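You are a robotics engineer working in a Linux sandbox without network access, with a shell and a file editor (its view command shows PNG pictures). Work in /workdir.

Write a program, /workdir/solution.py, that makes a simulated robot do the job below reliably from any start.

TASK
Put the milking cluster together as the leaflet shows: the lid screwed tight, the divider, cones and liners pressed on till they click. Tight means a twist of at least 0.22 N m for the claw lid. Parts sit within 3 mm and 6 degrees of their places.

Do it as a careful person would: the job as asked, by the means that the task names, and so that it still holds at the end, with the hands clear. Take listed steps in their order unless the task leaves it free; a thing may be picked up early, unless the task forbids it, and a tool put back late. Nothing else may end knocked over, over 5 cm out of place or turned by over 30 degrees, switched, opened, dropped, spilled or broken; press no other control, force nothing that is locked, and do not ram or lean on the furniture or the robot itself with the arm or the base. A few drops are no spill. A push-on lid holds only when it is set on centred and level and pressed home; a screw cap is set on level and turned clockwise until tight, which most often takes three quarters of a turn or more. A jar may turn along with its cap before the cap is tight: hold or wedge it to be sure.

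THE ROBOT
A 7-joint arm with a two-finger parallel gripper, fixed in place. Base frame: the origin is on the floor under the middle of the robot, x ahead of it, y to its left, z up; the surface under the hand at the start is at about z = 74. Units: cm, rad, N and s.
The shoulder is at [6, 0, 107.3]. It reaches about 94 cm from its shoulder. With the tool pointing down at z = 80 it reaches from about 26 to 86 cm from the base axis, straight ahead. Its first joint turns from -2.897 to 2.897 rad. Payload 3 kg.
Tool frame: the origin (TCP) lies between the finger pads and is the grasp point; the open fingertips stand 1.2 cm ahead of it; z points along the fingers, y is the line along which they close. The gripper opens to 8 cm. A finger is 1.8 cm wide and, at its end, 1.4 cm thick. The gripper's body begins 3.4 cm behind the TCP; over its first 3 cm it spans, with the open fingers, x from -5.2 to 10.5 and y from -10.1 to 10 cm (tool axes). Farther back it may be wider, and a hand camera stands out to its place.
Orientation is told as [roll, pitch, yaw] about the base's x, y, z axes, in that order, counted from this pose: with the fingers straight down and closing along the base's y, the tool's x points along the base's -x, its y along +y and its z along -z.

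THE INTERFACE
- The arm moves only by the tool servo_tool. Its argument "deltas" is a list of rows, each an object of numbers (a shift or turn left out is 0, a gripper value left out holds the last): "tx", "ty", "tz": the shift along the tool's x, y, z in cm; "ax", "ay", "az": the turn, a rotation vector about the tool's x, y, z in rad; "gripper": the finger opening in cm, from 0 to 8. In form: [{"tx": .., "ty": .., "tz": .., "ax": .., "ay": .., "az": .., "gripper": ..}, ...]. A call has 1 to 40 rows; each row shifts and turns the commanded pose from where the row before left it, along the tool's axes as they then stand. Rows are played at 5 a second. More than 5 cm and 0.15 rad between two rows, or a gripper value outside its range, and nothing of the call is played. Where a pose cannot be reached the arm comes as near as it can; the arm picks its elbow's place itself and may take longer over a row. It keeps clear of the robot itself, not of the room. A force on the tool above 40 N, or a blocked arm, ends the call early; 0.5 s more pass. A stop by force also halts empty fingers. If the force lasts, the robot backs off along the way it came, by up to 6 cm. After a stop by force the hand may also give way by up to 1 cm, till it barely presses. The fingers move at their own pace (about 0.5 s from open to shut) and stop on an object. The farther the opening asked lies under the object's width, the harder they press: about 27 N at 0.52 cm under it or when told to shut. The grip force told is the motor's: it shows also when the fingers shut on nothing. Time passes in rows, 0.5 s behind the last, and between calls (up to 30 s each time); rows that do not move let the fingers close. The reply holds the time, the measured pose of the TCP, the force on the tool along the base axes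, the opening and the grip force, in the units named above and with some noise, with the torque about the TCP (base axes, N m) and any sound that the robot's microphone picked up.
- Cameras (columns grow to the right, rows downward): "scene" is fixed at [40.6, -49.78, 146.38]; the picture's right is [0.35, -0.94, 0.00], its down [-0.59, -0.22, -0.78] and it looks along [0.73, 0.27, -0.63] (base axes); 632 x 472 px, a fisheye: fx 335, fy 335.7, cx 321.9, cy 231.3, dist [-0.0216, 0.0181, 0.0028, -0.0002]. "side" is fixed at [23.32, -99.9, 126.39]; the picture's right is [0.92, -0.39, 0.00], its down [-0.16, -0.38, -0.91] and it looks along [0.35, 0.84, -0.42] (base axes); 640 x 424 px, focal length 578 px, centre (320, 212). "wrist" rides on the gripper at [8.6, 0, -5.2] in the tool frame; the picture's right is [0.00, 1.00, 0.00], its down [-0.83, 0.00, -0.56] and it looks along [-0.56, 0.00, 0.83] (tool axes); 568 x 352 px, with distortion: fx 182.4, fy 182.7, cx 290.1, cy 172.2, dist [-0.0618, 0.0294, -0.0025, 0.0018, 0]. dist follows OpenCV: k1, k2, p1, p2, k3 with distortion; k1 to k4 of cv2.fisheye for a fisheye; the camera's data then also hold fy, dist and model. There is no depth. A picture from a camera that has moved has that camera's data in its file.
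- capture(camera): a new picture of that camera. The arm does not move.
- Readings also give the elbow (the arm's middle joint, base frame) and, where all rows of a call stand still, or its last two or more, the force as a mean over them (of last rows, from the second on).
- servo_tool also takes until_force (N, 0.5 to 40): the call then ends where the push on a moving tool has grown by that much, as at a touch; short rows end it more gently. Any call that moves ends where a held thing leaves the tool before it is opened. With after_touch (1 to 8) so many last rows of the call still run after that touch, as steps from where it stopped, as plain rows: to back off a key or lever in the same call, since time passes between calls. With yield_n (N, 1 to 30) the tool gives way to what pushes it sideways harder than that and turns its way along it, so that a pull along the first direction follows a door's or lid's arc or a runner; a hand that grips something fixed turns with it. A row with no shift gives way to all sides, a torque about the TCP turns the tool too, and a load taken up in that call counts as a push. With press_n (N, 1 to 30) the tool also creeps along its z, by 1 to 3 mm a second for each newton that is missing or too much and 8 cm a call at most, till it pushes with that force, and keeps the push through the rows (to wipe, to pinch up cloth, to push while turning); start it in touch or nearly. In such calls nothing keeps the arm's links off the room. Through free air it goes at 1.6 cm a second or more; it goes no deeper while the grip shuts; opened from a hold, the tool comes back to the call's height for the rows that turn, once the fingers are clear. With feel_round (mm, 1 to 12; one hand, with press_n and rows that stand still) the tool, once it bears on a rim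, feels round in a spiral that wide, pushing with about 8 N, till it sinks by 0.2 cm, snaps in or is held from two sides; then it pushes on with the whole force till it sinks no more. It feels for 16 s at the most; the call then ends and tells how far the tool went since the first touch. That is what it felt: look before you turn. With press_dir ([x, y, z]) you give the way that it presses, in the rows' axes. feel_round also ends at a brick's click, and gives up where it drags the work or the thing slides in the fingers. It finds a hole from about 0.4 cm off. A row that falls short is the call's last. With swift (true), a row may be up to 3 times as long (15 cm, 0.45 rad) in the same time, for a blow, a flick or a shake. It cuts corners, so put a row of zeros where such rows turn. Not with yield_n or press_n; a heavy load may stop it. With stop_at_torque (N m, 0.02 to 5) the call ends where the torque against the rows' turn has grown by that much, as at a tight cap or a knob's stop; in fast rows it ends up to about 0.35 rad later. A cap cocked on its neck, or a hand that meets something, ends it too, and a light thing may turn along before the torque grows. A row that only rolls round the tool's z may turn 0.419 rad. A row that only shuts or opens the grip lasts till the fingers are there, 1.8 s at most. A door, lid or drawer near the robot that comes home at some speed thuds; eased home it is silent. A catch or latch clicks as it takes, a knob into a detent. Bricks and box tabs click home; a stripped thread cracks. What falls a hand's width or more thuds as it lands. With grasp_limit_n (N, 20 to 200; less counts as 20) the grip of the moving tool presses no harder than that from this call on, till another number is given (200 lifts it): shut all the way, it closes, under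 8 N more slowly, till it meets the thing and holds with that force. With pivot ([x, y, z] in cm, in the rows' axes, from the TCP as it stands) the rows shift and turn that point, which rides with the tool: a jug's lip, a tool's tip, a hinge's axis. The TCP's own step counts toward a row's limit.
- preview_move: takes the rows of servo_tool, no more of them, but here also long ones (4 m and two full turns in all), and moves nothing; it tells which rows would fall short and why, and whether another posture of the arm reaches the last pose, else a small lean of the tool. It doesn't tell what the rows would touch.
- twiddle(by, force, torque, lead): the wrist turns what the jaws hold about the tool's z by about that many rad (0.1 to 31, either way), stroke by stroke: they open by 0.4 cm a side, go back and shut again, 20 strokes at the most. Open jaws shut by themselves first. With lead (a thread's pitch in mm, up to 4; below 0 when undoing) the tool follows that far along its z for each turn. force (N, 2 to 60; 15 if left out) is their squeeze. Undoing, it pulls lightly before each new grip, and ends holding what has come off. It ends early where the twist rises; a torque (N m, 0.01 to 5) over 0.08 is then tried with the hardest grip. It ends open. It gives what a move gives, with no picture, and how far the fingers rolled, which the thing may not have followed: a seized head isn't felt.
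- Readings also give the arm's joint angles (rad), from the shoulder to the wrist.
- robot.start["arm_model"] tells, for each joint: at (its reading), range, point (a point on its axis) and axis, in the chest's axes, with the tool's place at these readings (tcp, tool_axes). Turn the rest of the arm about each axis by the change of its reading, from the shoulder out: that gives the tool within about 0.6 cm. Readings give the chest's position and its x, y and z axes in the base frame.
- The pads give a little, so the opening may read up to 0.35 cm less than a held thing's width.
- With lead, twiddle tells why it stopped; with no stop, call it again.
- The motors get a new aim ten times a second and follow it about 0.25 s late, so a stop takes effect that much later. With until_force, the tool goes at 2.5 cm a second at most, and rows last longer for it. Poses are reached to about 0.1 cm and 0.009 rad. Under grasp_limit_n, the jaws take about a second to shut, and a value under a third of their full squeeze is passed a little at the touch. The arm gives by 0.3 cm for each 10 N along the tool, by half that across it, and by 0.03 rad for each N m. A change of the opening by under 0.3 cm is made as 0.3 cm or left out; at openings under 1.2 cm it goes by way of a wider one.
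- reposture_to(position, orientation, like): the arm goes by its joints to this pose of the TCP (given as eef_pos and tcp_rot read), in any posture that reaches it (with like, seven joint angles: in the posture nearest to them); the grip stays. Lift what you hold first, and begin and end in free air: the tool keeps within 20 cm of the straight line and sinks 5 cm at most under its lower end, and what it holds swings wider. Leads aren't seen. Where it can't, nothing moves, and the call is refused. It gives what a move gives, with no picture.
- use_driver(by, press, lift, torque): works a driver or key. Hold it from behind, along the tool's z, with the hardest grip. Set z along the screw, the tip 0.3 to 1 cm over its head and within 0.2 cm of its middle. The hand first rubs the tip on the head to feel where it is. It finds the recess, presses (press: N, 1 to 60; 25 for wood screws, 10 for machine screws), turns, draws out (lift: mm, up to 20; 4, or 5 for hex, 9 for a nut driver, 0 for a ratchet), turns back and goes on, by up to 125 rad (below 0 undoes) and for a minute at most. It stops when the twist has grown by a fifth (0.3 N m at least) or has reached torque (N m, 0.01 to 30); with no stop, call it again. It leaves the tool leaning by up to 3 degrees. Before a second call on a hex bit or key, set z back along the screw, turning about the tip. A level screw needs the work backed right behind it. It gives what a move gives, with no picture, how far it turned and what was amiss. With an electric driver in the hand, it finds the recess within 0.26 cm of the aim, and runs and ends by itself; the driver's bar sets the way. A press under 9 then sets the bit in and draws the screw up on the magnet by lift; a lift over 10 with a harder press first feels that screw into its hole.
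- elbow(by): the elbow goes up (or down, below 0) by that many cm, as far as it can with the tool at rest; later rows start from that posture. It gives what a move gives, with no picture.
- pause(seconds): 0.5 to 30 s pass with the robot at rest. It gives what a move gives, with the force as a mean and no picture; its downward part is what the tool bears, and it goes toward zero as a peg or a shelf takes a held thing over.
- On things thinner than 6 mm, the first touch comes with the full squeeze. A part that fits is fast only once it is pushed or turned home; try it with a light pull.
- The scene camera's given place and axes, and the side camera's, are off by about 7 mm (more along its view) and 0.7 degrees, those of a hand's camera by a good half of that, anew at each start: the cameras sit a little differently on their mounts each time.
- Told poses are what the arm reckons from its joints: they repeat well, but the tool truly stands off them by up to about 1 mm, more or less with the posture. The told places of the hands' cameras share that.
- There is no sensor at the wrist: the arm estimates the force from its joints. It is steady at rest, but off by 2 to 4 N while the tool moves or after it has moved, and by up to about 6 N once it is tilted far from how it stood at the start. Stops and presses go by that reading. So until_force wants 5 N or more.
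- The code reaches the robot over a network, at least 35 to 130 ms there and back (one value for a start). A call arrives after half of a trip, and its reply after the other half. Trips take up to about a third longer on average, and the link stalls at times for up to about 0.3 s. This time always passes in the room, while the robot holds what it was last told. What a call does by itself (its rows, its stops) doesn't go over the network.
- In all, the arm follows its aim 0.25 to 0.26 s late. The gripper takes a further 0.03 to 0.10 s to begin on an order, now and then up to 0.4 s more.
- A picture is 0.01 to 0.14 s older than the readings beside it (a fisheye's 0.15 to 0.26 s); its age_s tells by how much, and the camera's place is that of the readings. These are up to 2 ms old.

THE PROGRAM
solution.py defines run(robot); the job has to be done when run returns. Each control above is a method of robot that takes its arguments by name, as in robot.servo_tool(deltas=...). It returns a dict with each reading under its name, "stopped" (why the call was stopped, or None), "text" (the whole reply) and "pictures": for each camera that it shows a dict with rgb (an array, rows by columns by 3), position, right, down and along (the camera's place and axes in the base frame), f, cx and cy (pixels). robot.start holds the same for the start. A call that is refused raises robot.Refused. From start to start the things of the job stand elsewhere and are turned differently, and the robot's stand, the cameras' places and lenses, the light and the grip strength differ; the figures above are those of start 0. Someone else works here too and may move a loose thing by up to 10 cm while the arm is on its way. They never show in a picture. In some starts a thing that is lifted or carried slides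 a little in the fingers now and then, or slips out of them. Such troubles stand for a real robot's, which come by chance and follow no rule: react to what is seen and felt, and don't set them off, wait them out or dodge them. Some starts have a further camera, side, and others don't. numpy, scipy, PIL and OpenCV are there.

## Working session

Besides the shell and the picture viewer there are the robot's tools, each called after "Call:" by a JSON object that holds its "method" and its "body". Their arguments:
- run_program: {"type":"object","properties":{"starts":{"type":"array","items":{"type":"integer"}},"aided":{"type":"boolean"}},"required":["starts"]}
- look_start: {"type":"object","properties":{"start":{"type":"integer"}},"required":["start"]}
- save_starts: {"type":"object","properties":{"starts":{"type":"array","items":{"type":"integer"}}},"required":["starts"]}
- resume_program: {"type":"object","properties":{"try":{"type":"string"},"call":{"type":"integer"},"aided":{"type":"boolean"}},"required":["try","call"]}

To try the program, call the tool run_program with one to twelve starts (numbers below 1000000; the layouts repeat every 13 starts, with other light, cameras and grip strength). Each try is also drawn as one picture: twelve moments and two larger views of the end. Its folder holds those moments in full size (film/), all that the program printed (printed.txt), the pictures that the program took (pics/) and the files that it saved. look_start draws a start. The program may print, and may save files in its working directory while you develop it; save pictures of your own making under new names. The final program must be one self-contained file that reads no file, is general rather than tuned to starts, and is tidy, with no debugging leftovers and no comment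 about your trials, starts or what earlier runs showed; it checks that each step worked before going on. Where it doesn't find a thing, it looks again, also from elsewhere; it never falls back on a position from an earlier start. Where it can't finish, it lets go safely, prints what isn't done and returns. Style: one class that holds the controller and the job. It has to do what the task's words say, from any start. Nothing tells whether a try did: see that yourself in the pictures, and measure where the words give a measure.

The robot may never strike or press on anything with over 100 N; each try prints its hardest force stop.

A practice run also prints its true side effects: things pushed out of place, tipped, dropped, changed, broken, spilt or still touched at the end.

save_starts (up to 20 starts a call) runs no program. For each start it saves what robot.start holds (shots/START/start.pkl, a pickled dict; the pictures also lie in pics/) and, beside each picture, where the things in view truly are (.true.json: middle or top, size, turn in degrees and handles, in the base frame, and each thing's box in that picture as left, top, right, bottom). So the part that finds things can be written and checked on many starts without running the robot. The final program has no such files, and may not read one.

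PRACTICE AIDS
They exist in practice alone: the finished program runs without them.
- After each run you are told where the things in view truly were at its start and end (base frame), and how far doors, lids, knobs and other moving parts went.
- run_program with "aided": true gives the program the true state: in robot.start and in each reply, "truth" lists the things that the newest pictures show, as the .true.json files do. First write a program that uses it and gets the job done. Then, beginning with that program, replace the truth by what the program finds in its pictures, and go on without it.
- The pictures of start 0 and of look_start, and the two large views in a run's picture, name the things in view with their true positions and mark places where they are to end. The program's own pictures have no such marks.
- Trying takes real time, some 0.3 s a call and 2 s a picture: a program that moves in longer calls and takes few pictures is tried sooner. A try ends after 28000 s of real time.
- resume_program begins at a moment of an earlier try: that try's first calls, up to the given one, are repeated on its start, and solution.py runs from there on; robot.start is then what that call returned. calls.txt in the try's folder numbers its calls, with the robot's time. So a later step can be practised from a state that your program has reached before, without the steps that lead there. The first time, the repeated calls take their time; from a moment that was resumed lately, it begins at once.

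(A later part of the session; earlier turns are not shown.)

```bash
cd /workdir; cat src/job3.py src/hand.py src/dev.py
```

```text
    # ------------------------------------------------------------ planning

    def movable(self, thing):
        return thing.kind in (*STEPS, 'rack') and thing.seat is None and thing.moves < 4 and thing not in self.waiting

    def rate(self, tools, width, opening, things):
        """Rates tool poses for taking or leaving a thing: the open hand goes along its axis, the shut one straight up.

        Gives those that can be used, each with a cost and with the movable things that are in its way."""
        wide, shut = hand_balls(opening), hand_balls(width + 0.6)
        index, joints, _ = self.reachable(tools, wide, [thing for thing in things if not self.movable(thing)], 0.08)
        if not len(index):
            return []
        tools = tools[index]
        back, usable = solve_joints(self.arm, backed(tools, HOVER), joints, 12)
        above, lifted = solve_joints(self.arm, raised(tools, HOVER), joints, 12)
        sweeps = [(wide, backed(tools, away)) for away in (0, 1.5, 4, HOVER)]
        sweeps += [(shut, raised(tools, up)) for up in (0, 2.5, 6)]
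        centres = np.hstack([carried(frames, balls[:, :3]) for balls, frames in sweeps]
                            + [forearm_balls(self.arm, forward(self.arm, each)) for each in (joints, back)])
        radii = np.concatenate([balls[:, 3] for balls, _ in sweeps] + [FOREARM_RADII] * 2)
        wanted = np.where(radii > 1.35, 1.5, 0.7)
        tightness = np.maximum(0, wanted + radii + self.table - centres[..., 2])[:, radii > 1.35].max(1)
        usable &= lifted
        blockers = [[] for _ in index]
        for thing in things:
            room = gaps(centres, [thing], 8) - radii
            hit = room.min(1) < (0.15 if self.movable(thing) else 0.05)
            tightness = np.maximum(tightness, (wanted - room).max(1) * ~hit)
            usable &= ~hit | self.movable(thing)
            for k in np.flatnonzero(hit):
                blockers[k].append(thing)
        strain = sum(np.maximum(0, 0.35 - np.minimum(q - self.arm.low, self.arm.high - q)).sum(1)
                     for q in (joints, back))
        cost = 1.2 * tightness + 1.5 * (1 + tools[:, 2, 2]) + strain + 0.1 * np.abs(back - self.joints).max(1)
        return [Record(index=index[k], tool=tools[k], cost=cost[k], blockers=blockers[k], back=back[k], above=above[k],
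                       opening=opening) for k in np.flatnonzero(usable)]

    def effort(self, option):
        """An option's cost, with that of moving things out of its way."""
        return option.cost + sum(4 + 2 * thing.moves + 3 * (thing.kind == 'rack') for thing in option.blockers)

    def free_grasps(self, thing, exact):
        """The usable grasps of a thing, the best first."""
        found, every = [], grasps_of(thing, exact)
        for width in {grasp.width for grasp in every}:
            grasps = [grasp for grasp in every if grasp.width == width]
            tools = np.array([grasp.tool for grasp in grasps])
            for spare in (2.0, 1.0):
                opening = min(8, width + spare)
                balls = [(hand_balls(opening), away) for away in (0, 1.5, 4)] + [(hand_balls(width + 0.6), 0)]
                room = [self.room(carried(backed(tools, away), each[:, :3]), each[:, 3], [thing])[0]
                        for each, away in balls]
                fits = np.flatnonzero(np.min(room, 0) > 0.05)
                for option in self.rate(tools[fits], width, opening, self.obstacles(thing)):
                    grasp = grasps[fits[option.index]]
                    option.cost += grasp.cost + (2 - spare) * 0.7 + min(thing.failures, 2) * self.dice.random()
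                    found.append(Record(**{**vars(grasp), **vars(option)}))
        return sorted(found, key=self.effort)

    def placings(self, thing, holds, width, task):
        """For each way of holding the thing, the best way to bring it to one of the task's goals, or None."""
        others = self.obstacles(thing)
        goals, costs = map(np.array, zip(*map(task.goals, holds)))
        tools = (goals @ np.array(holds)[:, None]).reshape(-1, 4, 4)
        best, under = [None] * len(holds), []
        if task.seat is not None:
            path = carried(np.array([raised(task.seat, height) for height in (0, 2, 4, 6)]), thing.shape.points)
            loose = [other for other in others if other.seat is None and other.kind in STEPS]
            under = [other for other in loose if gaps(path, [other]).min() < 0.3]
            if thing.kind == 'lid':  # the hand swings right round while it screws
                balls = hand_balls(7)
                circle = carried(straight_down(raised(task.seat, 1.4)), balls[:, :3])
                under += [other for other in loose
                          if other not in under and (gaps(circle, [other]) - balls[:, 3]).min() < 0.8]
        for option in self.rate(tools, width, min(8, width + (3 if task.seat is None else 1)), others):
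            which, k = divmod(option.index, goals.shape[1])
            option.goal, option.cost = goals[which, k], option.cost + costs[which, k]
            option.blockers += [other for other in under if other not in option.blockers]
            if best[which] is None or self.effort(option) < self.effort(best[which]):
                best[which] = option
        return best

    def plan(self, thing, task):
        """The cheapest grasp, with the placing that goes with it, by which the thing gets to a goal of the task."""
        grasps = {}
        for grasp in self.free_grasps(thing, task.seat is not None):
            grasps.setdefault((grasp.hold[slice(2, 3) if task.seat is None else ...] + 1e-4).round(2).tobytes(), grasp)
        grasps, plans = list(grasps.values()), []
        while grasps and not any(self.effort(plan) < self.effort(grasps[0]) + 1 for plan in plans):
            batch = [grasp for grasp in grasps if grasp.width == grasps[0].width][:12]
            grasps = [grasp for grasp in grasps if not any(grasp is other for other in batch)]
            placings = self.placings(thing, [grasp.hold for grasp in batch], batch[0].width, task)
            for grasp, placing in zip(batch, placings):
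                if placing:
                    plans.append(Record(thing=thing, task=task, grasp=grasp, cost=grasp.cost + placing.cost,
                                        blockers=grasp.blockers + placing.blockers))
        return min(plans, key=self.effort, default=None)

    def seats(self, kind):
        step = STEPS[kind]
        return [self.claw.pose @ pose(place + UP * step.home, turn(UP * np.pi)) for place in step.places]

    def free_seats(self, kind):
        taken = [thing.seat for thing in self.things if thing.kind == kind and thing.seat is not None]
        return [seat for seat in self.seats(kind) if not any(np.allclose(seat, other) for other in taken)]

    def seat_task(self, kind, seat):
        """The poses in which a part may be let go on its seat."""
        turns = spun(raised(seat, STEPS[kind].let_go), {'shell': 1, 'divider': 4}.get(kind, 24))
        drops = (0, 0.2, 0.4, 0.6) if kind in ('ball', 'seal') else (0, 0.8) if kind == 'liner' else (0,)
        goals = np.vstack([raised(turns, drop) for drop in drops]), np.repeat(drops, len(turns)) * 2
        return Record(seat=seat, goals=lambda hold: goals)

    def spare_spots(self, thing, count):
        """Free and handy spots of the table with their costs, away from the claw and from things that wait for room."""
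        spots = np.stack(np.meshgrid(np.arange(*self.extent[:2], 2), np.arange(*self.extent[2:], 2), self.table), -1)
        spots = spots.reshape(-1, 3)
        others, size = self.obstacles(thing), 5.5 if thing.kind == 'liner' else 3
        low, high = (gaps(spots + UP * height, others, 15) - size for height in (1, 11))
        border = np.abs(spots[:, [0, 0, 1, 1]] - self.extent).min(1)
        merit = (np.minimum(low, 5) / 2 + np.minimum(high, 9) / 3 + np.minimum(border, 8) / 6 - 10 * (low < 1.5)
                 - ((np.linalg.norm((spots - self.arm.points[0])[:, :2], axis=1) - 60) / 10) ** 2
                 - np.linalg.norm(spots - middle(thing), axis=1) / 60)
        for other in [self.claw, *self.waiting]:
            merit -= np.maximum(0, 12 + other.shape.reach - np.linalg.norm((spots - middle(other))[:, :2], axis=1)) / 2
        best = merit.max()
        for _ in range(count):
            k = merit.argmax()
            yield spots[k], (best - merit[k]) / 2
            merit[np.linalg.norm(spots - spots[k], axis=1) < 7] = -np.inf

    def spare_task(self, thing):
        """The poses in which a part may be put on a spare spot: upright, or a liner with its mouth to the robot."""
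        goals, costs = [], []
        for spot, cost in self.spare_spots(thing, 6):
            if thing.kind == 'liner':
                for off in np.radians((0, -45, 45, -90, 90)):
                    heading = np.arctan2(*(self.arm.points[0] - spot)[1::-1]) + off
                    goals += list(spun(pose(spot) @ resting(thing.shape, 78, heading), 2))
                    costs += [cost + abs(off) / 2] * 2
            else:
                for drop in (0, 0.5, 1) if thing.kind == 'seal' else (0,):
                    goals += list(spun(pose(spot + UP * drop), 12))
                    costs += [cost + drop] * 12
        return Record(seat=None, goals=lambda hold: (raised(np.array(goals), 0.15), np.array(costs)))

    def righting_task(self, thing):
        """For a part that cannot be stood up in one move: to let it go just over the table, as upright as can be."""
        spots = list(self.spare_spots(thing, 2))
        rotations = [leaning(yaw, lean) @ turn((roll, 0, 0)) for yaw in np.arange(6) * np.pi / 3
                     for lean in np.arange(-1.5, 0.9, 0.125) for roll in (0, -0.5, 0.5)]
        tools = np.array([pose(spot, rotation) for spot, _ in spots for rotation in rotations])
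        costs = np.repeat([cost for _, cost in spots], len(rotations))
        balls, points = hand_balls(8), thing.shape.points
        hand = (carried(tools, balls[:, :3])[..., 2] - balls[:, 3]).min(1) - 0.6
        tipping = np.arctan2(points[points[:, 2] < 0.1, 0].max(), thing.shape.middle[2])

        def goals(hold):
            poses = tools @ inverse(hold)
            part = carried(poses, points[::3])[..., 2].min(1) - 0.15
            poses[:, 2, 3] += self.table - np.minimum(hand, part)
            tilts = np.arccos(np.clip(np.abs(poses[:, 2, 2]) if thing.kind == 'seal' else poses[:, 2, 2], -1, 1))
            toppling = 14 * np.minimum(tilts / tipping, 1) ** 2 + 8 * np.maximum(0, tilts - 1.4)
            return poses, costs + toppling + 0.8 * np.maximum(0, part - hand)
        return Record(seat=None, goals=goals)

    def spare_plan(self, thing):
        plan = self.plan(thing, self.spare_task(thing))
        if not plan and thing.kind != 'liner' and tilt_of(thing.pose) > 30:
            return self.plan(thing, self.righting_task(thing))
        return plan


# ---------------------------------------------------------------- the hand

CAMERA = np.array([8.6, 0, -5.2])
CAMERA_LEAN = 0.596
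FINGERTIP = 1.2
HOVER = 8
FOREARM_SHARES = np.array([0.4, 0.6, 0.8, 1, 0.65, 0.82, 1])[:, None]
FOREARM_ASIDE = np.array([0, 0, 0, 0, 6, 8, 8.5])[:, None]
FOREARM_RADII = np.array([6.5, 6.5, 6.2, 6, 4.5, 4.5, 5.2])


def leaning(yaw, lean=0.0):
    """The tool pointing down, turned by yaw and leaning by lean away from its camera."""
    return turn(UP * yaw) @ turn((0, -lean, 0)) @ TOOL_DOWN


def viewpoint(point, azimuth, tilt, away):
    """The tool pose from which the camera looks at a point, tilted from straight down towards the azimuth."""
    along = np.array([np.sin(tilt) * np.cos(azimuth), np.sin(tilt) * np.sin(azimuth), -np.cos(tilt)])
    rotation = leaning(azimuth, tilt - CAMERA_LEAN)
    return pose(point - away * along - rotation @ CAMERA, rotation)


def hand_balls(opening):
    """Balls (x, y, z, radius) in the tool frame that cover fingers, body, camera and wrist."""
    balls = [(0, y, z, 2.5) for y in np.linspace(-7.9, 7.9, 7) for z in (-5.5, -7.6)]
    balls += [(8.7, 0, -5.5, 2.5), (6.2, 0, -6.8, 1.4), (4, 0, -8, 1.4), (0, 7, -13, 2.8)]
    balls += [(0, 0, z, 5) for z in range(-12, -30, -4)]
    gap = opening / 2
    for side in (-1, 1):
        balls += [(0, side * 9, -4.6, 1.6), (-4, side, -5.4, 1.8), (-4, side, -7.2, 1.8),
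                  (0, side * (gap + 1.1), -1.6, 1), (0, side * (gap + 1.5), -2.8, 1.3)]
        balls += [(x, side * (gap + y), 0.9, 0.3) for x in (-0.6, 0.6) for y in (0.3, 1.1)]
        balls += [(x, side * (gap + 0.7), z, 0.7) for x in (-0.25, 0.25) for z in (0.4, -0.6)]
    return np.array(balls)


def forearm_balls(arm, frames):
    """Centres of the balls along the forearm and over the motor beside the wrist, for rows of link frames."""
    elbow, wrist = (frames[:, k, None, :3, :3] @ arm.points[k] + frames[:, k, None, :3, 3] for k in (3, 5))
    return elbow + FOREARM_SHARES * (wrist - elbow) + FOREARM_ASIDE * (frames[:, 5, None, :3, :3] @ arm.axes[5])


def carried(frames, points):
    """Points, fixed in each of many frames, as an (n, m, 3) array."""
    return points @ frames[:, :3, :3].transpose(0, 2, 1) + frames[:, None, :3, 3]


def gaps(points, things, limit=10):
    """Distance from each point to the nearest of the things, up to a limit."""
    nearest = np.full(points.shape[:-1], float(limit))
    for thing in things:
        local = apply(inverse(thing.pose), points)
        near = ((local > thing.shape.low - limit) & (local < thing.shape.high + limit)).all(-1)
        nearest[near] = np.minimum(nearest[near], distance(thing.shape, local[near]))
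    return nearest


# Grips of each kind: height of the grip point, its distance from the axis, the width there, how far it lies
# ahead of the TCP, by how many degrees the jaws are twisted from square, and a cost. From ROUGH on, a grip
# only serves to bring the thing to a handier place. A SHALLOW grip has to be soft, or it squeezes the thing out.
ROUGH, SHALLOW = 2, 1.9
GRIPS = {'ball': [(1.0, 0, 2.0, 0.4, 0, 0), (1.0, 0, 2.0, 0.7, 0, 0.5)],
         'seal': [(0.2, side * 2.75, 0.4, depth, 0, cost) for side in (-1, 1) for depth, cost in ((0.75, 0), (1.1, 1))]
         + [(0.2, 0, 0.4, 2.75, 90, 2)],
         'lid': [(1.0, 0, 6.0, 0.4, 0, 0), (1.1, 0, 6.0, 0.8, 0, 0.6)],
         'divider': [(1.7, 0, 2.6, 0.7, 0, 0), (2.0, 0, 2.6, 0.8, 0, 1), (1.1, 0, 2.6, 0.4, 0, 2)],
         'cone': [(3.5, 0, 2.74, 0.42, 0, 0), (3.6, 0, 2.74, 0.7, 0, 0.5),
                  (2.35, 0, 3.6, 0.3, 0, 2), (0.8, 0, 2.3, 0.42, 0, 2), (2.15, 0, 4.3, 0.6, 90, 4)],
         'shell': [(10.3, 0, 4.28, 0, 0, 0), (10.6, 0, 4.28, 0.6, 0, 0.5),
                   (6.8, 0, 4.28, 0, 0, 2), (1.4, 0, 3.72, 0, 0, 3)],
         'liner': [(8.3, 0, 5.4, 0, 0, 0), (8.3, 0, 5.4, 0.7, 0, 0.4),
                   (8.3, 0, 5.2, SHALLOW, 0, 4.5), (4.4, 0, 2.8, 0.6, 0, 2)]
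         + [(8.3, 0, 5.9, depth, twist, 1.8 + 1.3 * depth) for twist in (-35, -18, 18, 35) for depth in (0.5, 1.6)]
         + [(8.35, 0, 2.7 + abs(twist - 90) / 20, 3.15, twist, 3 + abs(twist - 90) / 20) for twist in (75, 90, 105)]}


def grasps_of(thing, exact):
    """Ways to take a thing with the fingers pointing more or less down.

    `hold` is the tool's pose in the thing's frame; a round thing's frame is taken to be turned to suit the grasp."""
    most = STEPS[thing.kind].lean if exact else 176
    angles = np.array([(yaw, lean) for yaw in range(0, 360, 10) for lean in range(-most, most + 1, 8)])
    spins, leans = (Rotation.from_euler('ZY', angles * keep, degrees=True).as_matrix() for keep in ((1, 0), (0, -1)))
    grasps = []
    for height, offset, width, depth, twist, cost in GRIPS[thing.kind]:
        for (yaw, lean), spin, leant in zip(angles, spins, leans) if cost < ROUGH or not exact else ():
            square = twist < 60 or abs(abs(lean) - 90) < (20 if depth > 2 else 5)
            if square and thing.pose[2, :3] @ spin @ leant[:, 2] > 0.5:
                over_flange = 0.015 * abs(lean) * (thing.kind == 'cone' and abs(lean) < 30 and cost < ROUGH)
                rotation = leant @ TOOL_DOWN @ turn(UP * np.radians(twist))
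                hold = backed(pose((0, offset, height + over_flange), rotation), depth)
                unseen = {'shell': np.cos(np.radians(yaw)) > -0.5, 'liner': lean < 0}.get(thing.kind, 0)
                grasps.append(Record(tool=thing.pose @ pose(0, spin) @ hold, width=width, depth=depth,
                                     hold=pose(0, spin) @ hold if thing.kind in NIPPLES else hold,
                                     cost=cost + 0.8 * exact * unseen))
    return grasps


def spun(frame, count):
    """A frame in so many even turns about its own axis."""
    return np.array([frame @ pose(0, turn(UP * 2 * np.pi * k / count)) for k in range(count)])


def straight_down(frame):
    """Tool poses that point down a frame's axis, in all turns about it."""
    return spun(frame, 24) @ pose(0, TOOL_DOWN)


def backed(tools, length):
    """Tool poses drawn back along their own axis."""
    return tools @ pose(-length * UP)


def raised(frames, height):
    return pose(height * UP) @ frames

import pickle, time, traceback
_log=open('log.txt','a'); _J=[None]; _N=[0,0]
def print(*a):
    _log.write(('%4d c%d p%d '%(_J[0].reply['time_s'],_N[0],_N[1]) if _J[0] else '')+' '.join(str(x) for x in a)+'\n'); _log.flush()
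np.set_printoptions(precision=2,suppress=True,linewidth=200)
def say(t): return '%s %s t%.0f y%.0f e%.2f c%.2f m%.2f'%(t.kind,middle(t).round(2),tilt_of(t.pose),np.degrees(yaw_of(t.pose)),t.edges,t.tint,t.merit)+(' n%.0f'%t.nipples if t.kind in NIPPLES else '')
def sayg(g): return 'w%.1f d%.1f lean%.0f tilt%.0f'%(g.width,g.depth,np.degrees(np.arctan2(np.hypot(*g.hold[:2,2]),-g.hold[2,2]))*(1 if g.hold[2,0]<=0 else -1),np.degrees(np.arccos(min(1,-g.tool[2,2]))))
def _near(j,t):
    T=[q for q in getattr(j.robot,'last_truth',None) or [] if q['name'].endswith(t.kind)]
    return min(T,key=lambda q:np.linalg.norm(np.array(q['centre'])-middle(t)),default=None)
def true_pose(j,t):
    q=_near(j,t)
    if not q: return ''
    c=apply(t.pose,t.shape.middle if t.kind=='shell' else UP*t.shape.middle[2])
    return '| true-est %s tilt %d yaw %d'%((np.array(q['centre'])-c).round(2),q['tilt'],q['yaw'])
def true_hold(j): return true_pose(j,j.held) if j.held else ''
def brief(j): o=j.reply; return 'p %s F %s g %s/%s %s %s'%(o['eef_pos'],o['wrist_force'],o['opening'],o['finger_force'],(o['stopped'] or '')[:70],o.get('heard',''))
def goto(j,T):
    q,ok=solve_joints(j.arm,T[None]); assert ok[0],'no ik'; j.travel(T,q[0])
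class Spy:
    def __init__(s,r): s.r=r; s.start=r.start; s.Refused=r.Refused; s.last_truth=None
    def __getattr__(s,n):
        def call(**k):
            _N[0]+=1; o=getattr(s.r,n)(**k); _N[1]+=n=='capture'
            if 'truth' in o: s.last_truth=o['truth']
            if n=='capture' and _J[0]:
                j=_J[0]; pickle.dump(dict(p=_N[1],truth=o.get('truth'),opening=j.opening,tool=j.tool,in_hand=j.in_hand,width=j.width,held=j.held and j.held.kind),open('shots.pkl','ab'))
            if o.get('heard') not in (None,'snap'): print('  HEARD',o['heard'])
            if 'limit' in (o.get('stopped') or ''): print('  STOP',n,o['stopped'].split('limit')[1][:9],o['eef_pos'],[f.name for f in traceback.extract_stack()][-7:-3])
            for key in o:
                if 'reach' in key: print('  REACH',str(o[key])[:120])
            return o
        return call
def dump(j,f):
    pickle.dump(dict(things=[{k:v for k,v in vars(t).items() if k!='shape'} for t in j.things],mount=j.mount,table_colour=j.table_colour,extent=j.extent,rack_home=j.rack_home,N=list(_N)),open(f,'wb'))
def undump(j,f):
    d=pickle.load(open(f,'rb')); j.things=[]
    for v in d.pop('things'): t=Thing(v['kind'],j.shapes[v['kind']],v['pose']); vars(t).update(v); j.things.append(t)
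    _N[:]=d.pop('N'); vars(j).update(d); j.claw=j.things[0]; return j
class Logged(ClusterAssembly):
    def advance(s):
        dump(s,'state%04d.pkl'%_N[0]); return ClusterAssembly.advance(s)
def run(robot):
    if 'arm_model' not in robot.start: robot.start['arm_model']=None
    j=Logged(Spy(robot)); _J[0]=j
    try: j.run()
    except Exception: print(traceback.format_exc())
```

```bash
cd /workdir; cat solution.py; ls runs | tail -15; sed -n 165,205p runs/034_start106/calls.txt | cut -c1-120
```

```text
def run(robot):
    s = robot.start
    print({k: s.get(k) for k in ('time_s', 'eef_pos', 'wrist_force', 'opening', 'finger_force', 'stopped')})
033_start67
033_start68
033_start69
034_start100
034_start101
034_start102
034_start103
034_start104
034_start105
034_start106
035_start102
035_start105
035_start106
036_start102
037_start106
165 245.3 s reposture_to
166 246.7 s reposture_to
167 248.2 s reposture_to
168 249.7 s reposture_to
169 251.2 s reposture_to
170 252.6 s reposture_to
171 253.9 s reposture_to
172 255.0 s pause
173 255.1 s capture
174 256.4 s servo_tool
175 258.0 s reposture_to
176 262.0 s servo_tool
177 263.0 s servo_tool
178 264.0 s servo_tool
179 265.0 s servo_tool
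180 266.1 s pause
181 267.4 s servo_tool
182 268.4 s servo_tool
183 269.4 s servo_tool
184 270.4 s servo_tool
185 271.5 s servo_tool
186 272.1 s servo_tool
187 273.1 s servo_tool
188 274.1 s servo_tool
189 275.1 s servo_tool
190 276.2 s servo_tool
191 278.6 s servo_tool
192 279.7 s pause
193 279.8 s capture
194 281.6 s reposture_to
195 283.2 s reposture_to
196 284.9 s reposture_to
197 286.6 s reposture_to
198 287.7 s pause
199 287.9 s capture
200 289.3 s reposture_to
201 290.6 s reposture_to
202 292.1 s reposture_to
203 293.7 s reposture_to
204 295.2 s reposture_to
205 296.6 s reposture_to
```

```bash
cd /workdir; cat src/parts.py; cat ed.py; cat rr.py
```

```text
# ---------------------------------------------------------------- the parts

SPIGOTS = [np.array([x, y, 0]) * 6.4 for x, y in ((1, 1), (1, -1), (-1, 1), (-1, -1))]
DIAGONALS = [unit(spigot) for spigot in SPIGOTS]
LINER = [(0, 0), (0.85, 0), (1.27, 1), (1.41, 5.8), (1.8, 6.1), (1.8, 7), (2.7, 7), (2.7, 9.3), (2.33, 9.7),
         (1.05, 9.7), (1.05, 7), (0, 7)]


def claw_pieces():
    pieces = [block((-8.8, -8.8, 0), (8.8, 8.8, 0.45)),
              turned([(0, 0.45), (2.2, 0.45), (2.2, 2.3), (2.85, 3.3), (2.85, 4.5), (2.47, 4.5), (2.47, 5.5),
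                      (2.22, 5.5), (2.22, 3.3), (1.2, 2.2), (0, 2.2)], facets=32),
              rod((-2.5, 0, 1.67), (-8, 0, 1.67), 0.65)]
    pieces += [turned([(0, 3.55), (1.28, 3.55), (1.28, 4.05), (0.6, 4.05), (0.6, 5.5), (0.5, 5.6), (0, 5.6)],
                      pose(spigot)) for spigot in SPIGOTS]
    hose = ((2.3, 3.0), (5.5, 1.2), (8.0, 1.2), (9.05, 2.2), (9.05, 3.5))
    for way in DIAGONALS:
        path = [way * r + UP * z for r, z in hose]
        pieces += [rod(start, end, 0.65) for start, end in zip(path, path[1:])]
    return pieces


def cone_part(width):
    """Which part of a cone is this wide: -1 for its foot, 1 for its top, 0 for neither."""
    return int(2.48 < width < 2.8) - int(2.1 < width < 2.43)


def make_shapes():
    arc = np.linspace(0, np.pi, 9)
    shapes = {
        'ball': [turned(np.c_[np.sin(arc).round(6), 1 - np.cos(arc)], facets=16)],
        'seal': [turned([(2.55, 0), (2.95, 0), (2.95, 0.4), (2.55, 0.4)], facets=32)],
        'lid': [turned([(0, 1.8), (2.6, 1.8), (2.6, 0), (3, 0), (3, 1.8), (2.2, 2.7), (0.9, 3.05), (0.48, 3.05),
                        (0.48, 4), (0, 4)])],
        'divider': [turned([(0, 0), (1.3, 0), (1.3, 2.2), (0, 2.2)])]
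        + [rod(way * 1.2 + UP * 0.75, way * 2.2 + UP * 0.75, 0.27) for way in DIAGONALS],
        'cone': [turned([(0.6, 0), (1.15, 0), (1.15, 2.22), (1.8, 2.22), (1.8, 2.5), (1.37, 2.5), (1.37, 4.3),
                         (0.6, 4.3)])],
        'shell': [turned([(1.5, 0), (1.86, 0), (1.86, 2.3), (2.14, 2.6), (2.14, 11.8), (1.81, 11.8), (1.81, 2.6),
                          (1.5, 2.3)]), rod((2.0, 0, 4.6), (3.1, 0, 3.85), 0.27)],
        'liner': [turned(LINER)]}
    shapes = {kind: make_shape(pieces) for kind, pieces in shapes.items()}
    shapes['claw'] = make_shape(claw_pieces(), drawn=7)
    shapes['board'] = make_shape(
        [block((-4.9, -13.9, 0), (4.9, 13.9, 0.8)),
         turned([(0.6, 0.8), (1, 0.8), (1, 1.1), (0.6, 1.1)], pose((0, 1.43, 0)))]
        + [block((-3.45, y - 0.3, 0.8), (3.45, y + 0.3, 1.6)) for y in (7.16, 10.76)], spacing=1)
    shapes['rack'] = make_shape(
        [block((-3.45, -16.5, 7.55), (3.45, 16.5, 7.95)), block((-4.4, -16.5, 0), (4.4, 16.5, 0.35))]
        + [block((-3.45, y, 0.35), (3.45, y + 0.35, 7.55)) for y in (-16.5, 16.15)]
        + [turned([(0, 7.6), (1.85, 7.6), (1.85, 7.96), (0, 7.96)], pose((0, 8.46 * k, 0)), 12)
           for k in (-1.5, -0.5, 0.5, 1.5)], spacing=1)
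    sheet = pose((-9.6, 0, 0.3), turn((0, 0.51, 0)))
    shapes['leaflet'] = make_shape(
        [block((0, -21, 0), (0.25, 21, 30), sheet), block((-9.5, -21, 0), (9.6, 21, 0.25)),
         block((0, -20.6, 0.6), (2.6, 20.6, 29.6), sheet)], spacing=1.5, cell=0.4, drawn=2)
    return shapes


# For each kind: how many there are, its colour, into how many headings a full turn is cut, and the ways it
# may rest as (tilt in degrees, height of the cross-section by which it is recognised).
KINDS = {kind: Record(count=count, colour=colour, headings=headings, rests=rests)
         for kind, count, colour, headings, rests in (
             ('claw', 1, 'slate', 72, [(0, 0.3)]),
             ('rack', 1, None, 72, [(0, 7.8)]),
             ('leaflet', 1, 'pale', 72, [(0, 0.15)]),
             ('board', 1, 'pale', 72, [(0, 0.6)]),
             ('shell', 4, 'dark', 1, [(0, 11.6), (-90, 2.1), (180, 11.6)]),
             ('liner', 4, 'dark', 1, [(77, 1.9), (0, 8.8), (180, 1.5)]),
             ('lid', 1, 'blue', 1, [(0, 1.5), (146, 2.5)]),
             ('cone', 4, 'amber', 1, [(0, 2.8), (75, 1.6), (105, 1.7), (180, 1.5)]),
             ('seal', 1, 'red', 1, [(0, 0.2), (100, 5.4)]),
             ('ball', 1, 'orange', 1, [(0, 1.0)]),
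             ('divider', 1, 'dark', 1, [(0, 1.6), (180, 0.8), (109, 1.5), (56, 1.5)]))}
FIXTURES = ('claw', 'rack', 'leaflet', 'board')
NIPPLES = {'shell': 2 * np.pi, 'divider': np.pi / 2}
FELT_HOME = ('lid', 'divider', 'cone', 'liner')
SHELVES = (0.45, 0.8, 1.6)

# The leaflet's steps in their order. Each has its places on the claw and the height of the part's foot there; above
# that, the heights at which it meets its mate and at which the hand lets go; and how many degrees the hand may lean.
STEPS = {kind: Record(places=SPIGOTS if KINDS[kind].count == 4 else [np.zeros(3)],
                      home=home, entry=entry, let_go=let_go, lean=lean)
         for kind, home, entry, let_go, lean in (
             ('ball', 2.2, 3.3, 3.3, 40),
             ('seal', 4.5, 1.0, 1.35, 48),
             ('lid', 4.9, 0.6, 0, 0),
             ('divider', 7.9, 1.0, 0, 16),
             ('cone', 4.0, 1.6, 0, 16),
             ('shell', 6.5, 1.8, 0, 24),
             ('liner', 11.3, 7.0, 3.2, 96))}
import sys
def rep(f,a,b):
    f='/workdir/src/'+f+'.py'; s=open(f).read()
    assert s.count(a)==1,(f,s.count(a),a[:60]); open(f,'w').write(s.replace(a,b))
def cut(f,start,end,b):
    f='/workdir/src/'+f+'.py'; s=open(f).read()
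    assert s.count(start)==1,(f,s.count(start),start[:60]); i=s.index(start); k=s.index(end,i) if end else len(s); open(f,'w').write(s[:i]+b+s[k:])
exec(open('/workdir/dv.py').read())
exec(open('/workdir/src/dev.py').read().replace("_log=open('log.txt','a')","_log=sys.stdout"))
class Run:
    def __init__(s,name):
        s.d=sorted(glob.glob('/workdir/runs/*'+name))[-1]; s.shots={}; f=open(s.d+'/shots.pkl','rb')
        while True:
            try: x=pickle.load(f); s.shots[x['p']]=x
            except EOFError: break
        s.pics=sorted(glob.glob(s.d+'/pics/*wrist.png'),key=lambda n:int(os.path.basename(n).split('_')[0]))
        s.states=[(pickle.load(open(f,'rb'))['N'][1],f) for f in sorted(glob.glob(s.d+'/state*.pkl'))]
        s.log=open(s.d+'/log.txt').read().splitlines(); s.j=newjob()
    def job(s,p):
        f=[f for n,f in s.states[1:] if n<p] or [s.states[1][1]]; return undump(s.j,f[-1])
    def view(s,p):
        x=s.shots[p]; v=make_view(pic(s.pics[p]),x['tool'],x['opening']); mount_camera([v],s.j.mount); return v
```

Call:
{"method": "resume_program", "body": {"try": "034_start106", "call": 186, "aided": true}}

```text
start 106: the program ran to its end; ended at 272 s after 0 calls; force stops 1, the hardest at 76 N; side effects: none; picture: runs/038_start106/film.png
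truly, at the start (base frame, cm): valve ball middle [73.8, 47.9, 75.0], turned -179.0 degrees; claw seal middle [78.0, 40.0, 75.8], turned -90.0 degrees; teat cup shell middle [78.4, 2.0, 79.9], turned 64.0 degrees; teat cup shell middle [61.5, -17.3, 79.9], turned 5.0 degrees; teat cup shell middle [44.3, -5.1, 79.9], turned -72.0 degrees; teat cup shell middle [63.4, -33.5, 79.9], turned -160.0 degrees; claw lid middle [77.4, 12.0, 76.3], turned -132.0 degrees; air divider middle [66.5, 7.4, 75.6], turned -24.0 degrees; amber sight cone middle [48.5, 17.3, 76.1], turned -80.0 degrees; teat cup liner middle [69.0, -19.3, 76.1], turned -84.0 degrees; amber sight cone middle [51.2, 29.1, 76.1], turned -102.0 degrees; teat cup liner middle [55.3, 0.9, 76.1], turned 62.0 degrees; amber sight cone middle [52.4, 7.6, 76.1], turned -57.0 degrees; teat cup liner middle [51.2, -32.3, 76.1], turned 147.0 degrees; amber sight cone middle [57.5, 33.9, 76.1], turned 177.0 degrees; teat cup liner middle [82.0, -35.1, 76.3], turned 138.0 degrees
truly, at the end (base frame, cm): valve ball middle [66.9, 2.0, 77.2], turned 166.0 degrees; claw seal middle [67.0, 2.0, 78.7], turned -110.0 degrees; teat cup shell middle [78.4, 2.0, 79.9], turned 64.0 degrees; teat cup shell middle [61.5, -17.3, 79.9], turned 5.0 degrees; teat cup shell middle [44.3, -5.1, 79.9], turned -72.0 degrees; teat cup shell middle [63.4, -33.5, 79.9], turned -160.0 degrees; claw lid middle [77.4, 12.0, 76.3], turned -132.0 degrees; air divider middle [66.5, 7.4, 75.6], turned -24.0 degrees; amber sight cone middle [48.5, 17.3, 76.1], turned -80.0 degrees; teat cup liner middle [69.0, -19.3, 76.1], turned -84.0 degrees; amber sight cone middle [51.2, 29.1, 76.1], turned -102.0 degrees; teat cup liner middle [55.3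, 0.9, 76.1], turned 62.0 degrees; amber sight cone middle [52.4, 7.6, 76.1], turned -57.0 degrees; teat cup liner middle [51.2, -32.3, 76.1], turned 147.0 degrees; amber sight cone middle [57.5, 33.9, 76.1], turned 177.0 degrees; teat cup liner middle [82.0, -35.1, 76.3], turned 138.0 degrees
{'time_s': 272.1, 'eef_pos': [66.98, 2.08, 80.15], 'wrist_force': [-0.9, -0.6, 0.0], 'opening': 5.4, 'finger_force': 0.0, 'stopped': 'stopped in row 1: the force on the tool passed its limit at 76 N (the readings are from after the stop); the commanded pose is now the measured one'}
```

```bash
cd /workdir; grep -H STOP runs/0[23]*/log.txt | sed 's/runs\///; s/\/log.txt//' | cut -c1-200 | tail -40
```

```text
030_start42: 460 c316 p46   STOP servo_tool  at 40 N  [66.98, 1.99, 81.43] ['install', 'carry_out', 'mount_part', 'push']
030_start44:1613 c1028 p179   STOP servo_tool  at 40 N  [50.28, 13.2, 76.06] ['advance', 'install', 'carry_out', 'pick']
032_start58:1100 c834 p106   STOP servo_tool  at 52 N  [60.5, 0.61, 81.8] ['install', 'carry_out', 'mount_part', 'click']
032_start58:1107 c841 p106   STOP servo_tool  at 54 N  [60.5, 0.62, 81.8] ['install', 'carry_out', 'mount_part', 'click']
032_start58:1142 c873 p107   STOP servo_tool  at 47 N  [60.62, 0.53, 83.54] ['advance', 'advance', 'press_on', 'click']
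032_start58:1148 c880 p107   STOP servo_tool  at 55 N  [60.74, 0.56, 83.55] ['advance', 'advance', 'press_on', 'click']
032_start58:1183 c912 p108   STOP servo_tool  at 49 N  [60.58, 0.61, 83.51] ['advance', 'advance', 'press_on', 'click']
032_start58:1189 c919 p108   STOP servo_tool  at 55 N  [60.65, 0.65, 83.54] ['advance', 'advance', 'press_on', 'click']
032_start58:1222 c949 p109   STOP servo_tool  at 48 N  [60.64, 0.55, 83.53] ['advance', 'advance', 'press_on', 'click']
032_start58:1229 c956 p109   STOP servo_tool  at 54 N  [60.66, 0.61, 83.55] ['advance', 'advance', 'press_on', 'click']
032_start58:1264 c989 p110   STOP servo_tool  at 50 N  [60.57, 0.55, 83.53] ['advance', 'advance', 'press_on', 'click']
032_start58:1271 c996 p110   STOP servo_tool  at 50 N  [60.61, 0.55, 83.53] ['advance', 'advance', 'press_on', 'click']
032_start58:1304 c1027 p111   STOP servo_tool  at 50 N  [60.61, 0.53, 83.53] ['advance', 'advance', 'press_on', 'click']
032_start58:1311 c1034 p111   STOP servo_tool  at 54 N  [60.67, 0.57, 83.58] ['advance', 'advance', 'press_on', 'click']
032_start61: 250 c174 p30   STOP servo_tool  at 42 N  [64.4, 6.69, 81.13] ['install', 'carry_out', 'mount_part', 'settle']
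032_start61: 609 c466 p60   STOP twiddle  at 44 N  [67.04, 7.14, 80.33] ['advance', 'install', 'carry_out', 'mount_part']
032_start61:1085 c776 p98   STOP servo_tool  at 59 N  [85.76, 30.27, 76.12] ['advance', 'install', 'carry_out', 'pick']
032_start61:1196 c860 p109   STOP servo_tool  at 51 N  [60.68, 13.58, 81.96] ['install', 'carry_out', 'mount_part', 'click']
032_start61:1203 c867 p109   STOP servo_tool  at 56 N  [60.69, 13.56, 81.94] ['install', 'carry_out', 'mount_part', 'click']
032_start61:1240 c901 p110   STOP servo_tool  at 51 N  [60.83, 13.63, 83.67] ['advance', 'advance', 'press_on', 'click']
032_start61:1247 c908 p110   STOP servo_tool  at 48 N  [61.01, 13.64, 83.66] ['advance', 'advance', 'press_on', 'click']
032_start61:1281 c939 p111   STOP servo_tool  at 49 N  [60.86, 13.6, 83.68] ['advance', 'advance', 'press_on', 'click']
032_start61:1288 c946 p111   STOP servo_tool  at 57 N  [60.96, 13.59, 83.65] ['advance', 'advance', 'press_on', 'click']
032_start61:1322 c978 p112   STOP servo_tool  at 48 N  [60.85, 13.56, 83.64] ['advance', 'advance', 'press_on', 'click']
032_start61:1329 c985 p112   STOP servo_tool  at 56 N  [60.98, 13.61, 83.67] ['advance', 'advance', 'press_on', 'click']
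032_start61:1362 c1015 p113   STOP servo_tool  at 49 N  [60.76, 13.56, 83.67] ['advance', 'advance', 'press_on', 'click']
032_start61:1369 c1022 p113   STOP servo_tool  at 55 N  [60.93, 13.58, 83.67] ['advance', 'advance', 'press_on', 'click']
032_start61:1405 c1054 p114   STOP servo_tool  at 50 N  [60.87, 13.58, 83.66] ['advance', 'advance', 'press_on', 'click']
032_start61:1412 c1061 p114   STOP servo_tool  at 49 N  [61.05, 13.56, 83.67] ['advance', 'advance', 'press_on', 'click']
032_start63: 141 c87 p20   STOP servo_tool  at 52 N  [74.69, -10.19, 77.02] ['advance', 'clear_away', 'carry_out', 'pick']
033_start61: 514 c388 p54   STOP servo_tool  at 40 N  [67.17, 7.15, 80.91] ['install', 'carry_out', 'mount_part', 'push']
033_start68: 386 c281 p39   STOP twiddle  at 48 N  [67.13, 2.19, 80.68] ['advance', 'install', 'carry_out', 'mount_part']
035_start105: 185 c116 p26   STOP servo_tool  at 40 N  [76.87, -17.73, 78.25] ['advance', 'clear_away', 'carry_out', 'pick']
035_start105:1273 c823 p112   STOP servo_tool  at 40 N  [67.8, -14.47, 78.34] ['advance', 'install', 'carry_out', 'pick']
```

```bash
cd /workdir; for r in 035_start106 035_start105 033_start66 033_start67; do echo == $r; grep -n -m1 -A32 'plan seal' runs/$r/log.txt | cut -c1-170 | tail -24; done
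```

```text
== 035_start106
39- 259 c177 p28     push [0.05 0.66 0.54] p [66.91, 2.12, 81.17] F [0.9, 0.3, -0.9] g 5.4/0.0  
40- 260 c178 p28     push [0.65 0.56 0.84] p [66.92, 2.11, 80.94] F [1.5, 0.2, -0.6] g 5.4/0.0  
41- 261 c179 p28     push [0.95 0.46 1.64] p [66.92, 2.11, 80.71] F [1.8, 0.1, 0.2] g 5.4/0.1  
42- 262 c180 p28     push [0.05 1.06 1.74] p [66.9, 2.13, 80.41] F [0.9, 0.7, 0.3] g 5.4/0.0  
43- 263 c181 p28     push [0.45 1.36 1.34] p [66.89, 2.12, 80.16] F [1.3, 1.0, -0.1] g 5.4/0.2  
44- 264 c182 p28     push [-0.85  1.26  5.64] p [66.91, 2.12, 80.12] F [0.0, 0.9, 4.2] g 5.42/0.7  
45- 265 c183 p28     push [-3.95  0.96 12.24] p [66.91, 2.12, 80.12] F [-3.1, 0.6, 10.8] g 5.42/0.2  
46- 266 c184 p28     push [-5.75  1.06 16.34] p [66.91, 2.12, 80.12] F [-4.9, 0.7, 14.9] g 5.42/0.6  
47- 266 c184 p28   pressed 0.02 True
48- 289 c202 p31   inspect seal [66.93  2.11 78.93] t4 y75 e0.68 c0.79 m1.42 [-0.03  0.05  0.23] | true-est [ 0.07 -0.11 -0.23] tilt 0 yaw -108
49- 289 c202 p31 plan lid [77.26 12.03 76.45] t0 y-0 e0.78 c0.82 m1.17 seat cost 1.0 w6.0 d0.4 lean0 tilt0 ['shell']
50- 289 c202 p31 clear shell [77.89  2.35 79.9 ] t0 y-32 e0.82 c0.82 m1.12 n21
51- 289 c202 p31 plan shell [77.89  2.35 79.9 ] t0 y-32 e0.82 c0.82 m1.12 n21 spare cost 0.1 w4.3 d0.0 lean0 tilt0 []
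52- 297 c208 p32   track shell [77.83  2.34 79.9 ] t0 y-35 e0.80 c0.80 m1.12 n21 shift 0.06 turn -2.9 | true-est [ 0.12 -0.03 -0.  ] tilt 0 yaw 64
53- 301 c211 p33   track shell [77.83  2.37 79.9 ] t0 y-26 e0.71 c0.71 m1.12 n21 shift 0.02 turn 8.4 | true-est [ 0.08 -0.12 -0.  ] tilt 0 yaw 64
54- 313 c221 p33   gripped p [77.75, 2.39, 84.33] F [1.0, -0.5, -0.6] g 4.25/30.1  
55- 316 c222 p33   lifted [0. 0. 8.] p [77.73, 2.41, 92.26] F [0.1, -0.8, -2.9] g 4.25/29.5  
56- 320 c227 p34   hold shell e0.61 [ 0.1  -0.03 -0.  ] across 0.09 0.4 | true-est [ 0.02 -0.    0.05] tilt 0 yaw 90
57- 332 c237 p36   set down shell [64.71 26.1  79.9 ] t0 y1 e0.77 c0.77 m1.12 n8 | true-est [ 0.14 -0.01 -0.  ] tilt 0 yaw 90
58- 332 c237 p36 plan lid [77.26 12.03 76.45] t0 y-0 e0.78 c0.82 m1.17 seat cost 0.3 w6.0 d0.4 lean0 tilt0 []
59- 337 c241 p37   track lid [77.32 11.96 76.45] t0 y-0 e0.70 c0.34 m1.17 shift 0.10 turn -0.0 | true-est [ 0.08  0.04 -0.15] tilt 5 yaw -132
60- 344 c247 p38   track lid [77.31 11.95 76.45] t0 y-0 e0.39 c0.11 m1.17 shift 0.02 turn -0.0 | true-est [ 0.09  0.05 -0.15] tilt 5 yaw -132
61- 344 c247 p38 TROUBLE the lid is not where it was [77.32 11.96 76.45] p [77.27, 11.99, 79.29] F [0.1, -0.5, -1.1] g 7.99/0.1   
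62- 362 c262 p41 plan lid [77.27 12.01 76.45] t0 y0 e0.72 c0.78 m1.17 seat cost 0.6 w6.0 d0.4 lean0 tilt0 []
== 035_start105
50- 367 c251 p44   hold seal e0.78 [-0.24 -0.    0.34] across 0.17 1.8 | true-est [ 0.01  0.02 -0.52] tilt 1 yaw -154
51- 373 c257 p44   lowered 0.10 p [65.91, -5.59, 80.93] F [-3.5, 2.3, 8.8] g 0.39/30.0   | true-est [-0.01 -0.04 -0.45] tilt 2 yaw -154
52- 396 c276 p47   inspect seal [67.13 -8.1  79.33] t7 y30 e0.44 c0.72 m0.89 [-0.18 -0.13  0.63] | true-est [ 0.07  0.1  -0.03] tilt 13 yaw -154
53- 403 c280 p47     push [0. 0. 0.] p [67.29, -7.98, 81.4] F [1.1, -1.4, 1.4] g 5.38/0.1  
54- 404 c281 p47     push [ 0.43 -0.51 -1.42] p [67.29, -7.98, 81.15] F [1.5, -1.9, 0.0] g 5.38/0.0  
55- 405 c282 p47     push [-0.97  0.79  1.88] p [67.25, -7.97, 81.0] F [0.1, -0.6, 3.3] g 5.38/0.2  
56- 406 c283 p47     push [-1.37  0.89  2.88] p [67.26, -7.98, 80.8] F [-0.3, -0.5, 4.3] g 5.4/0.0  
57- 407 c284 p47     push [-1.37  1.39  4.08] p [67.23, -8.0, 80.56] F [-0.3, 0.0, 5.5] g 5.4/0.8  
58- 408 c285 p47     push [-2.17  1.29  4.78] p [67.23, -8.03, 80.38] F [-1.1, -0.1, 6.2] g 5.4/1.2  
59- 409 c286 p47     push [-2.97  1.39  7.98] p [67.24, -8.03, 80.26] F [-1.9, 0.0, 9.4] g 5.4/0.6  
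60- 410 c287 p47     push [-4.17  0.19 10.78] p [67.24, -8.02, 80.16] F [-3.1, -1.2, 12.2] g 5.4/0.8  
61- 411 c288 p47     push [-2.07  0.69 13.38] p [67.24, -8.02, 80.11] F [-1.0, -0.7, 14.8] g 5.4/1.2  
62- 412 c289 p47     push [-4.37  0.99 18.58] p [67.24, -8.02, 80.11] F [-3.3, -0.4, 20.0] g 5.4/1.1  
63- 412 c289 p47   pressed 0.01 True
64- 434 c307 p50   inspect seal [67.04 -7.94 79.19] t2 y30 e0.56 c0.73 m0.89 [-0.26  0.03  0.49] | true-est [ 0.06 -0.06 -0.49] tilt 0 yaw -154
65- 447 c316 p50     push [0. 0. 0.] p [67.37, -7.98, 81.3] F [1.2, -1.4, 1.0] g 5.38/0.1  
66- 448 c317 p50     push [0.24 0.62 0.67] p [67.36, -7.98, 81.12] F [1.5, -0.7, 1.7] g 5.38/0.2  
67- 449 c318 p50     push [0.64 0.22 0.07] p [67.37, -7.99, 80.85] F [1.9, -1.1, 1.1] g 5.38/0.0  
68- 450 c319 p50     push [0.14 1.62 0.67] p [67.34, -7.99, 80.62] F [1.4, 0.3, 1.7] g 5.38/0.2  
69- 451 c320 p50     push [-1.86  1.72  5.97] p [67.35, -7.99, 80.61] F [-0.6, 0.4, 7.0] g 5.4/0.9  
70- 452 c321 p50     push [-3.66  1.92 10.17] p [67.36, -7.98, 80.6] F [-2.4, 0.6, 11.2] g 5.4/1.2  
71- 453 c322 p50     push [-2.76  1.72 13.57] p [67.36, -7.98, 80.59] F [-1.5, 0.4, 14.6] g 5.4/0.6  
72- 454 c323 p50     push [-4.96  2.52 19.37] p [67.37, -7.97, 80.58] F [-3.7, 1.2, 20.4] g 5.43/1.2  
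73- 455 c324 p50     push [-6.56  2.92 23.07] p [67.4, -7.97, 80.54] F [-5.3, 1.6, 24.1] g 5.43/1.7  
== 033_start66
48- 292 c204 p33     push [-0.81  0.42  1.03] p [66.99, -8.01, 81.12] F [0.2, 1.6, 1.0] g 5.4/0.0  
49- 293 c205 p33     push [ 0.39 -0.18  1.73] p [66.97, -8.0, 80.87] F [1.4, 1.0, 1.7] g 5.4/0.0  
50- 294 c206 p33     push [ 0.29 -0.98 -0.47] p [66.96, -7.99, 80.62] F [1.3, 0.2, -0.5] g 5.4/0.1  
51- 295 c207 p33     push [ 0.29 -1.38 -0.77] p [66.96, -8.01, 80.38] F [1.3, -0.2, -0.8] g 5.4/0.0  
52- 296 c208 p33     push [-0.01 -0.38  0.93] p [66.97, -8.02, 80.15] F [1.0, 0.8, 0.9] g 5.4/0.0  
53- 297 c209 p33     push [-2.71  0.22  7.23] p [66.97, -8.02, 80.14] F [-1.7, 1.4, 7.2] g 5.4/0.2  
54- 298 c210 p33     push [-4.61  0.22 11.13] p [66.97, -8.02, 80.14] F [-3.6, 1.4, 11.1] g 5.4/0.6  
55- 299 c211 p33     push [-3.11 -0.58 16.03] p [66.97, -8.02, 80.14] F [-2.1, 0.6, 16.0] g 5.4/0.1  
56- 299 c211 p33   pressed 0.04 True
57- 322 c229 p36   inspect seal [66.99 -7.93 78.92] t4 y15 e0.67 c0.79 m1.47 [-0.01  0.07  0.22] | true-est [ 0.01 -0.07 -0.22] tilt 0 yaw -165
58- 322 c229 p36 plan lid [92.06 21.45 76.  ] t0 y-0 e0.86 c0.95 m1.28 spare cost 7.0 w6.0 d0.8 lean-40 tilt40 []
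59- 330 c235 p37   track lid [91.95 21.42 76.  ] t0 y-0 e0.70 c0.99 m1.28 shift 0.11 turn 0.0 | true-est [ 0.05 -0.02 -0.  ] tilt 0 yaw -101
60- 337 c241 p38   track lid [91.95 21.39 76.  ] t0 y-0 e0.60 c0.95 m1.28 shift 0.04 turn 0.0 | true-est [ 0.05  0.01 -0.  ] tilt 0 yaw -101
61- 344 c247 p38   gripped p [91.42, 21.39, 75.69] F [0.1, 2.3, 0.5] g 5.76/37.3  
62- 346 c248 p38   lifted [0. 0. 8.] p [91.37, 21.37, 83.61] F [0.8, 2.9, -0.2] g 5.76/37.3  
63- 356 c254 p39   hold lid e0.86 [-0.02 -0.   -0.02] across 0.03 [ 0.2 -1.3  0.2] | true-est [0.04 0.08 0.05] tilt 0 yaw -41
64- 371 c266 p41   set down lid [55.81 13.43 76.  ] t0 y-120 e0.79 c0.88 m1.28 | true-est [-0.01 -0.03 -0.  ] tilt 0 yaw -42
65- 371 c266 p41 plan lid [55.81 13.43 76.  ] t0 y-120 e0.79 c0.88 m1.28 seat cost 0.4 w6.0 d0.4 lean0 tilt0 ['shell']
66- 371 c266 p41 clear shell [77.81 -2.79 79.9 ] t0 y-26 e0.86 c0.86 m1.15 n10
67- 371 c266 p41 plan shell [77.81 -2.79 79.9 ] t0 y-26 e0.86 c0.86 m1.15 n10 spare cost 0.2 w4.3 d0.0 lean0 tilt0 []
68- 379 c271 p42   track shell [77.78 -2.73 79.9 ] t0 y-26 e0.73 c0.73 m1.15 n10 shift 0.06 turn 0.5 | true-est [ 0.02 -0.03 -0.  ] tilt 0 yaw 69
69- 385 c277 p43   track shell [77.73 -2.74 79.9 ] t0 y-24 e0.72 c0.72 m1.15 n10 shift 0.05 turn 2.0 | true-est [ 0.06 -0.03 -0.  ] tilt 0 yaw 69
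70- 397 c287 p43   gripped p [77.7, -2.77, 84.37] F [0.2, 1.3, 3.5] g 4.29/37.4  
71- 400 c288 p43   lifted [0. 0. 8.] p [77.64, -2.71, 92.33] F [0.1, 0.8, -2.2] g 4.29/37.5  
== 033_start67
39- 261 c171 p28     push [-0.49  0.43 -0.73] p [67.12, 2.08, 81.17] F [-0.3, 1.8, -1.0] g 5.41/0.0  
40- 262 c172 p28     push [ 0.11 -0.07 -0.53] p [67.11, 2.05, 80.96] F [0.3, 1.3, -0.8] g 5.41/0.1  
41- 263 c173 p28     push [ 0.31 -0.77 -0.53] p [67.13, 2.07, 80.65] F [0.5, 0.6, -0.8] g 5.41/0.0  
42- 264 c174 p28     push [ 0.11 -0.47 -0.73] p [67.09, 2.09, 80.43] F [0.3, 0.9, -1.0] g 5.41/0.0  
43- 265 c175 p28     push [-0.49 -1.47  0.27] p [67.1, 2.07, 80.16] F [-0.3, -0.1, 0.0] g 5.41/0.0  
44- 266 c176 p28     push [-1.69 -1.17  4.17] p [67.11, 2.06, 80.12] F [-1.5, 0.2, 3.9] g 5.38/0.1  
45- 267 c177 p28     push [-4.99 -1.37 10.47] p [67.11, 2.06, 80.12] F [-4.8, 0.0, 10.2] g 5.38/0.0  
46- 269 c178 p28     push [-6.99 -1.47 14.67] p [67.11, 2.06, 80.11] F [-6.8, -0.1, 14.4] g 5.38/0.1  
47- 270 c179 p28     push [-6.69 -1.07 20.17] p [67.11, 2.06, 80.11] F [-6.5, 0.3, 19.9] g 5.38/0.2  
48- 270 c179 p28   pressed 0.01 True
49- 293 c197 p31   inspect seal [67.03  2.01 78.95] t5 y75 e0.49 c0.77 m1.41 [-0.05 -0.05  0.25] | true-est [-0.13 -0.01 -0.25] tilt 0 yaw -105
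50- 304 c204 p31     push [0. 0. 0.] p [67.08, 2.07, 81.38] F [0.8, 0.3, -0.9] g 5.41/0.1  
51- 305 c205 p31     push [-0.38  0.76 -0.05] p [67.09, 2.03, 81.13] F [0.4, 1.1, -1.0] g 5.41/0.2  
52- 306 c206 p31     push [0.32 0.66 1.55] p [67.06, 2.05, 80.9] F [1.1, 1.0, 0.6] g 5.41/0.1  
53- 307 c207 p31     push [0.12 0.76 0.85] p [67.09, 2.05, 80.58] F [0.9, 1.1, -0.1] g 5.41/0.0  
54- 308 c208 p31     push [-0.68  0.86 -0.05] p [67.07, 2.05, 80.4] F [0.1, 1.2, -1.0] g 5.41/0.0  
55- 309 c209 p31     push [-0.28  0.96  0.55] p [67.08, 2.06, 80.13] F [0.5, 1.3, -0.4] g 5.41/0.0  
56- 310 c210 p31     push [-1.68  1.06  4.65] p [67.09, 2.07, 80.12] F [-0.9, 1.4, 3.7] g 5.41/0.5  
57- 311 c211 p31     push [-4.98  0.86 11.05] p [67.09, 2.07, 80.12] F [-4.2, 1.2, 10.1] g 5.41/0.2  
58- 312 c212 p31     push [-3.88  0.96 14.55] p [67.09, 2.07, 80.11] F [-3.1, 1.3, 13.6] g 5.41/0.5  
59- 313 c213 p31     push [-6.68  1.06 20.55] p [67.09, 2.07, 80.11] F [-5.9, 1.4, 19.6] g 5.41/0.7  
60- 313 c213 p31   pressed 0.01 True
61- 340 c234 p34   inspect seal [67.03  2.02 79.08] t4 y75 e0.54 c0.78 m1.41 [-0.06 -0.04  0.38] | true-est [-0.13 -0.02 -0.38] tilt 0 yaw -104
62- 350 c239 p34     push [0. 0. 0.] p [67.07, 2.03, 81.39] F [-0.2, -1.1, 0.2] g 5.41/0.0  
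```

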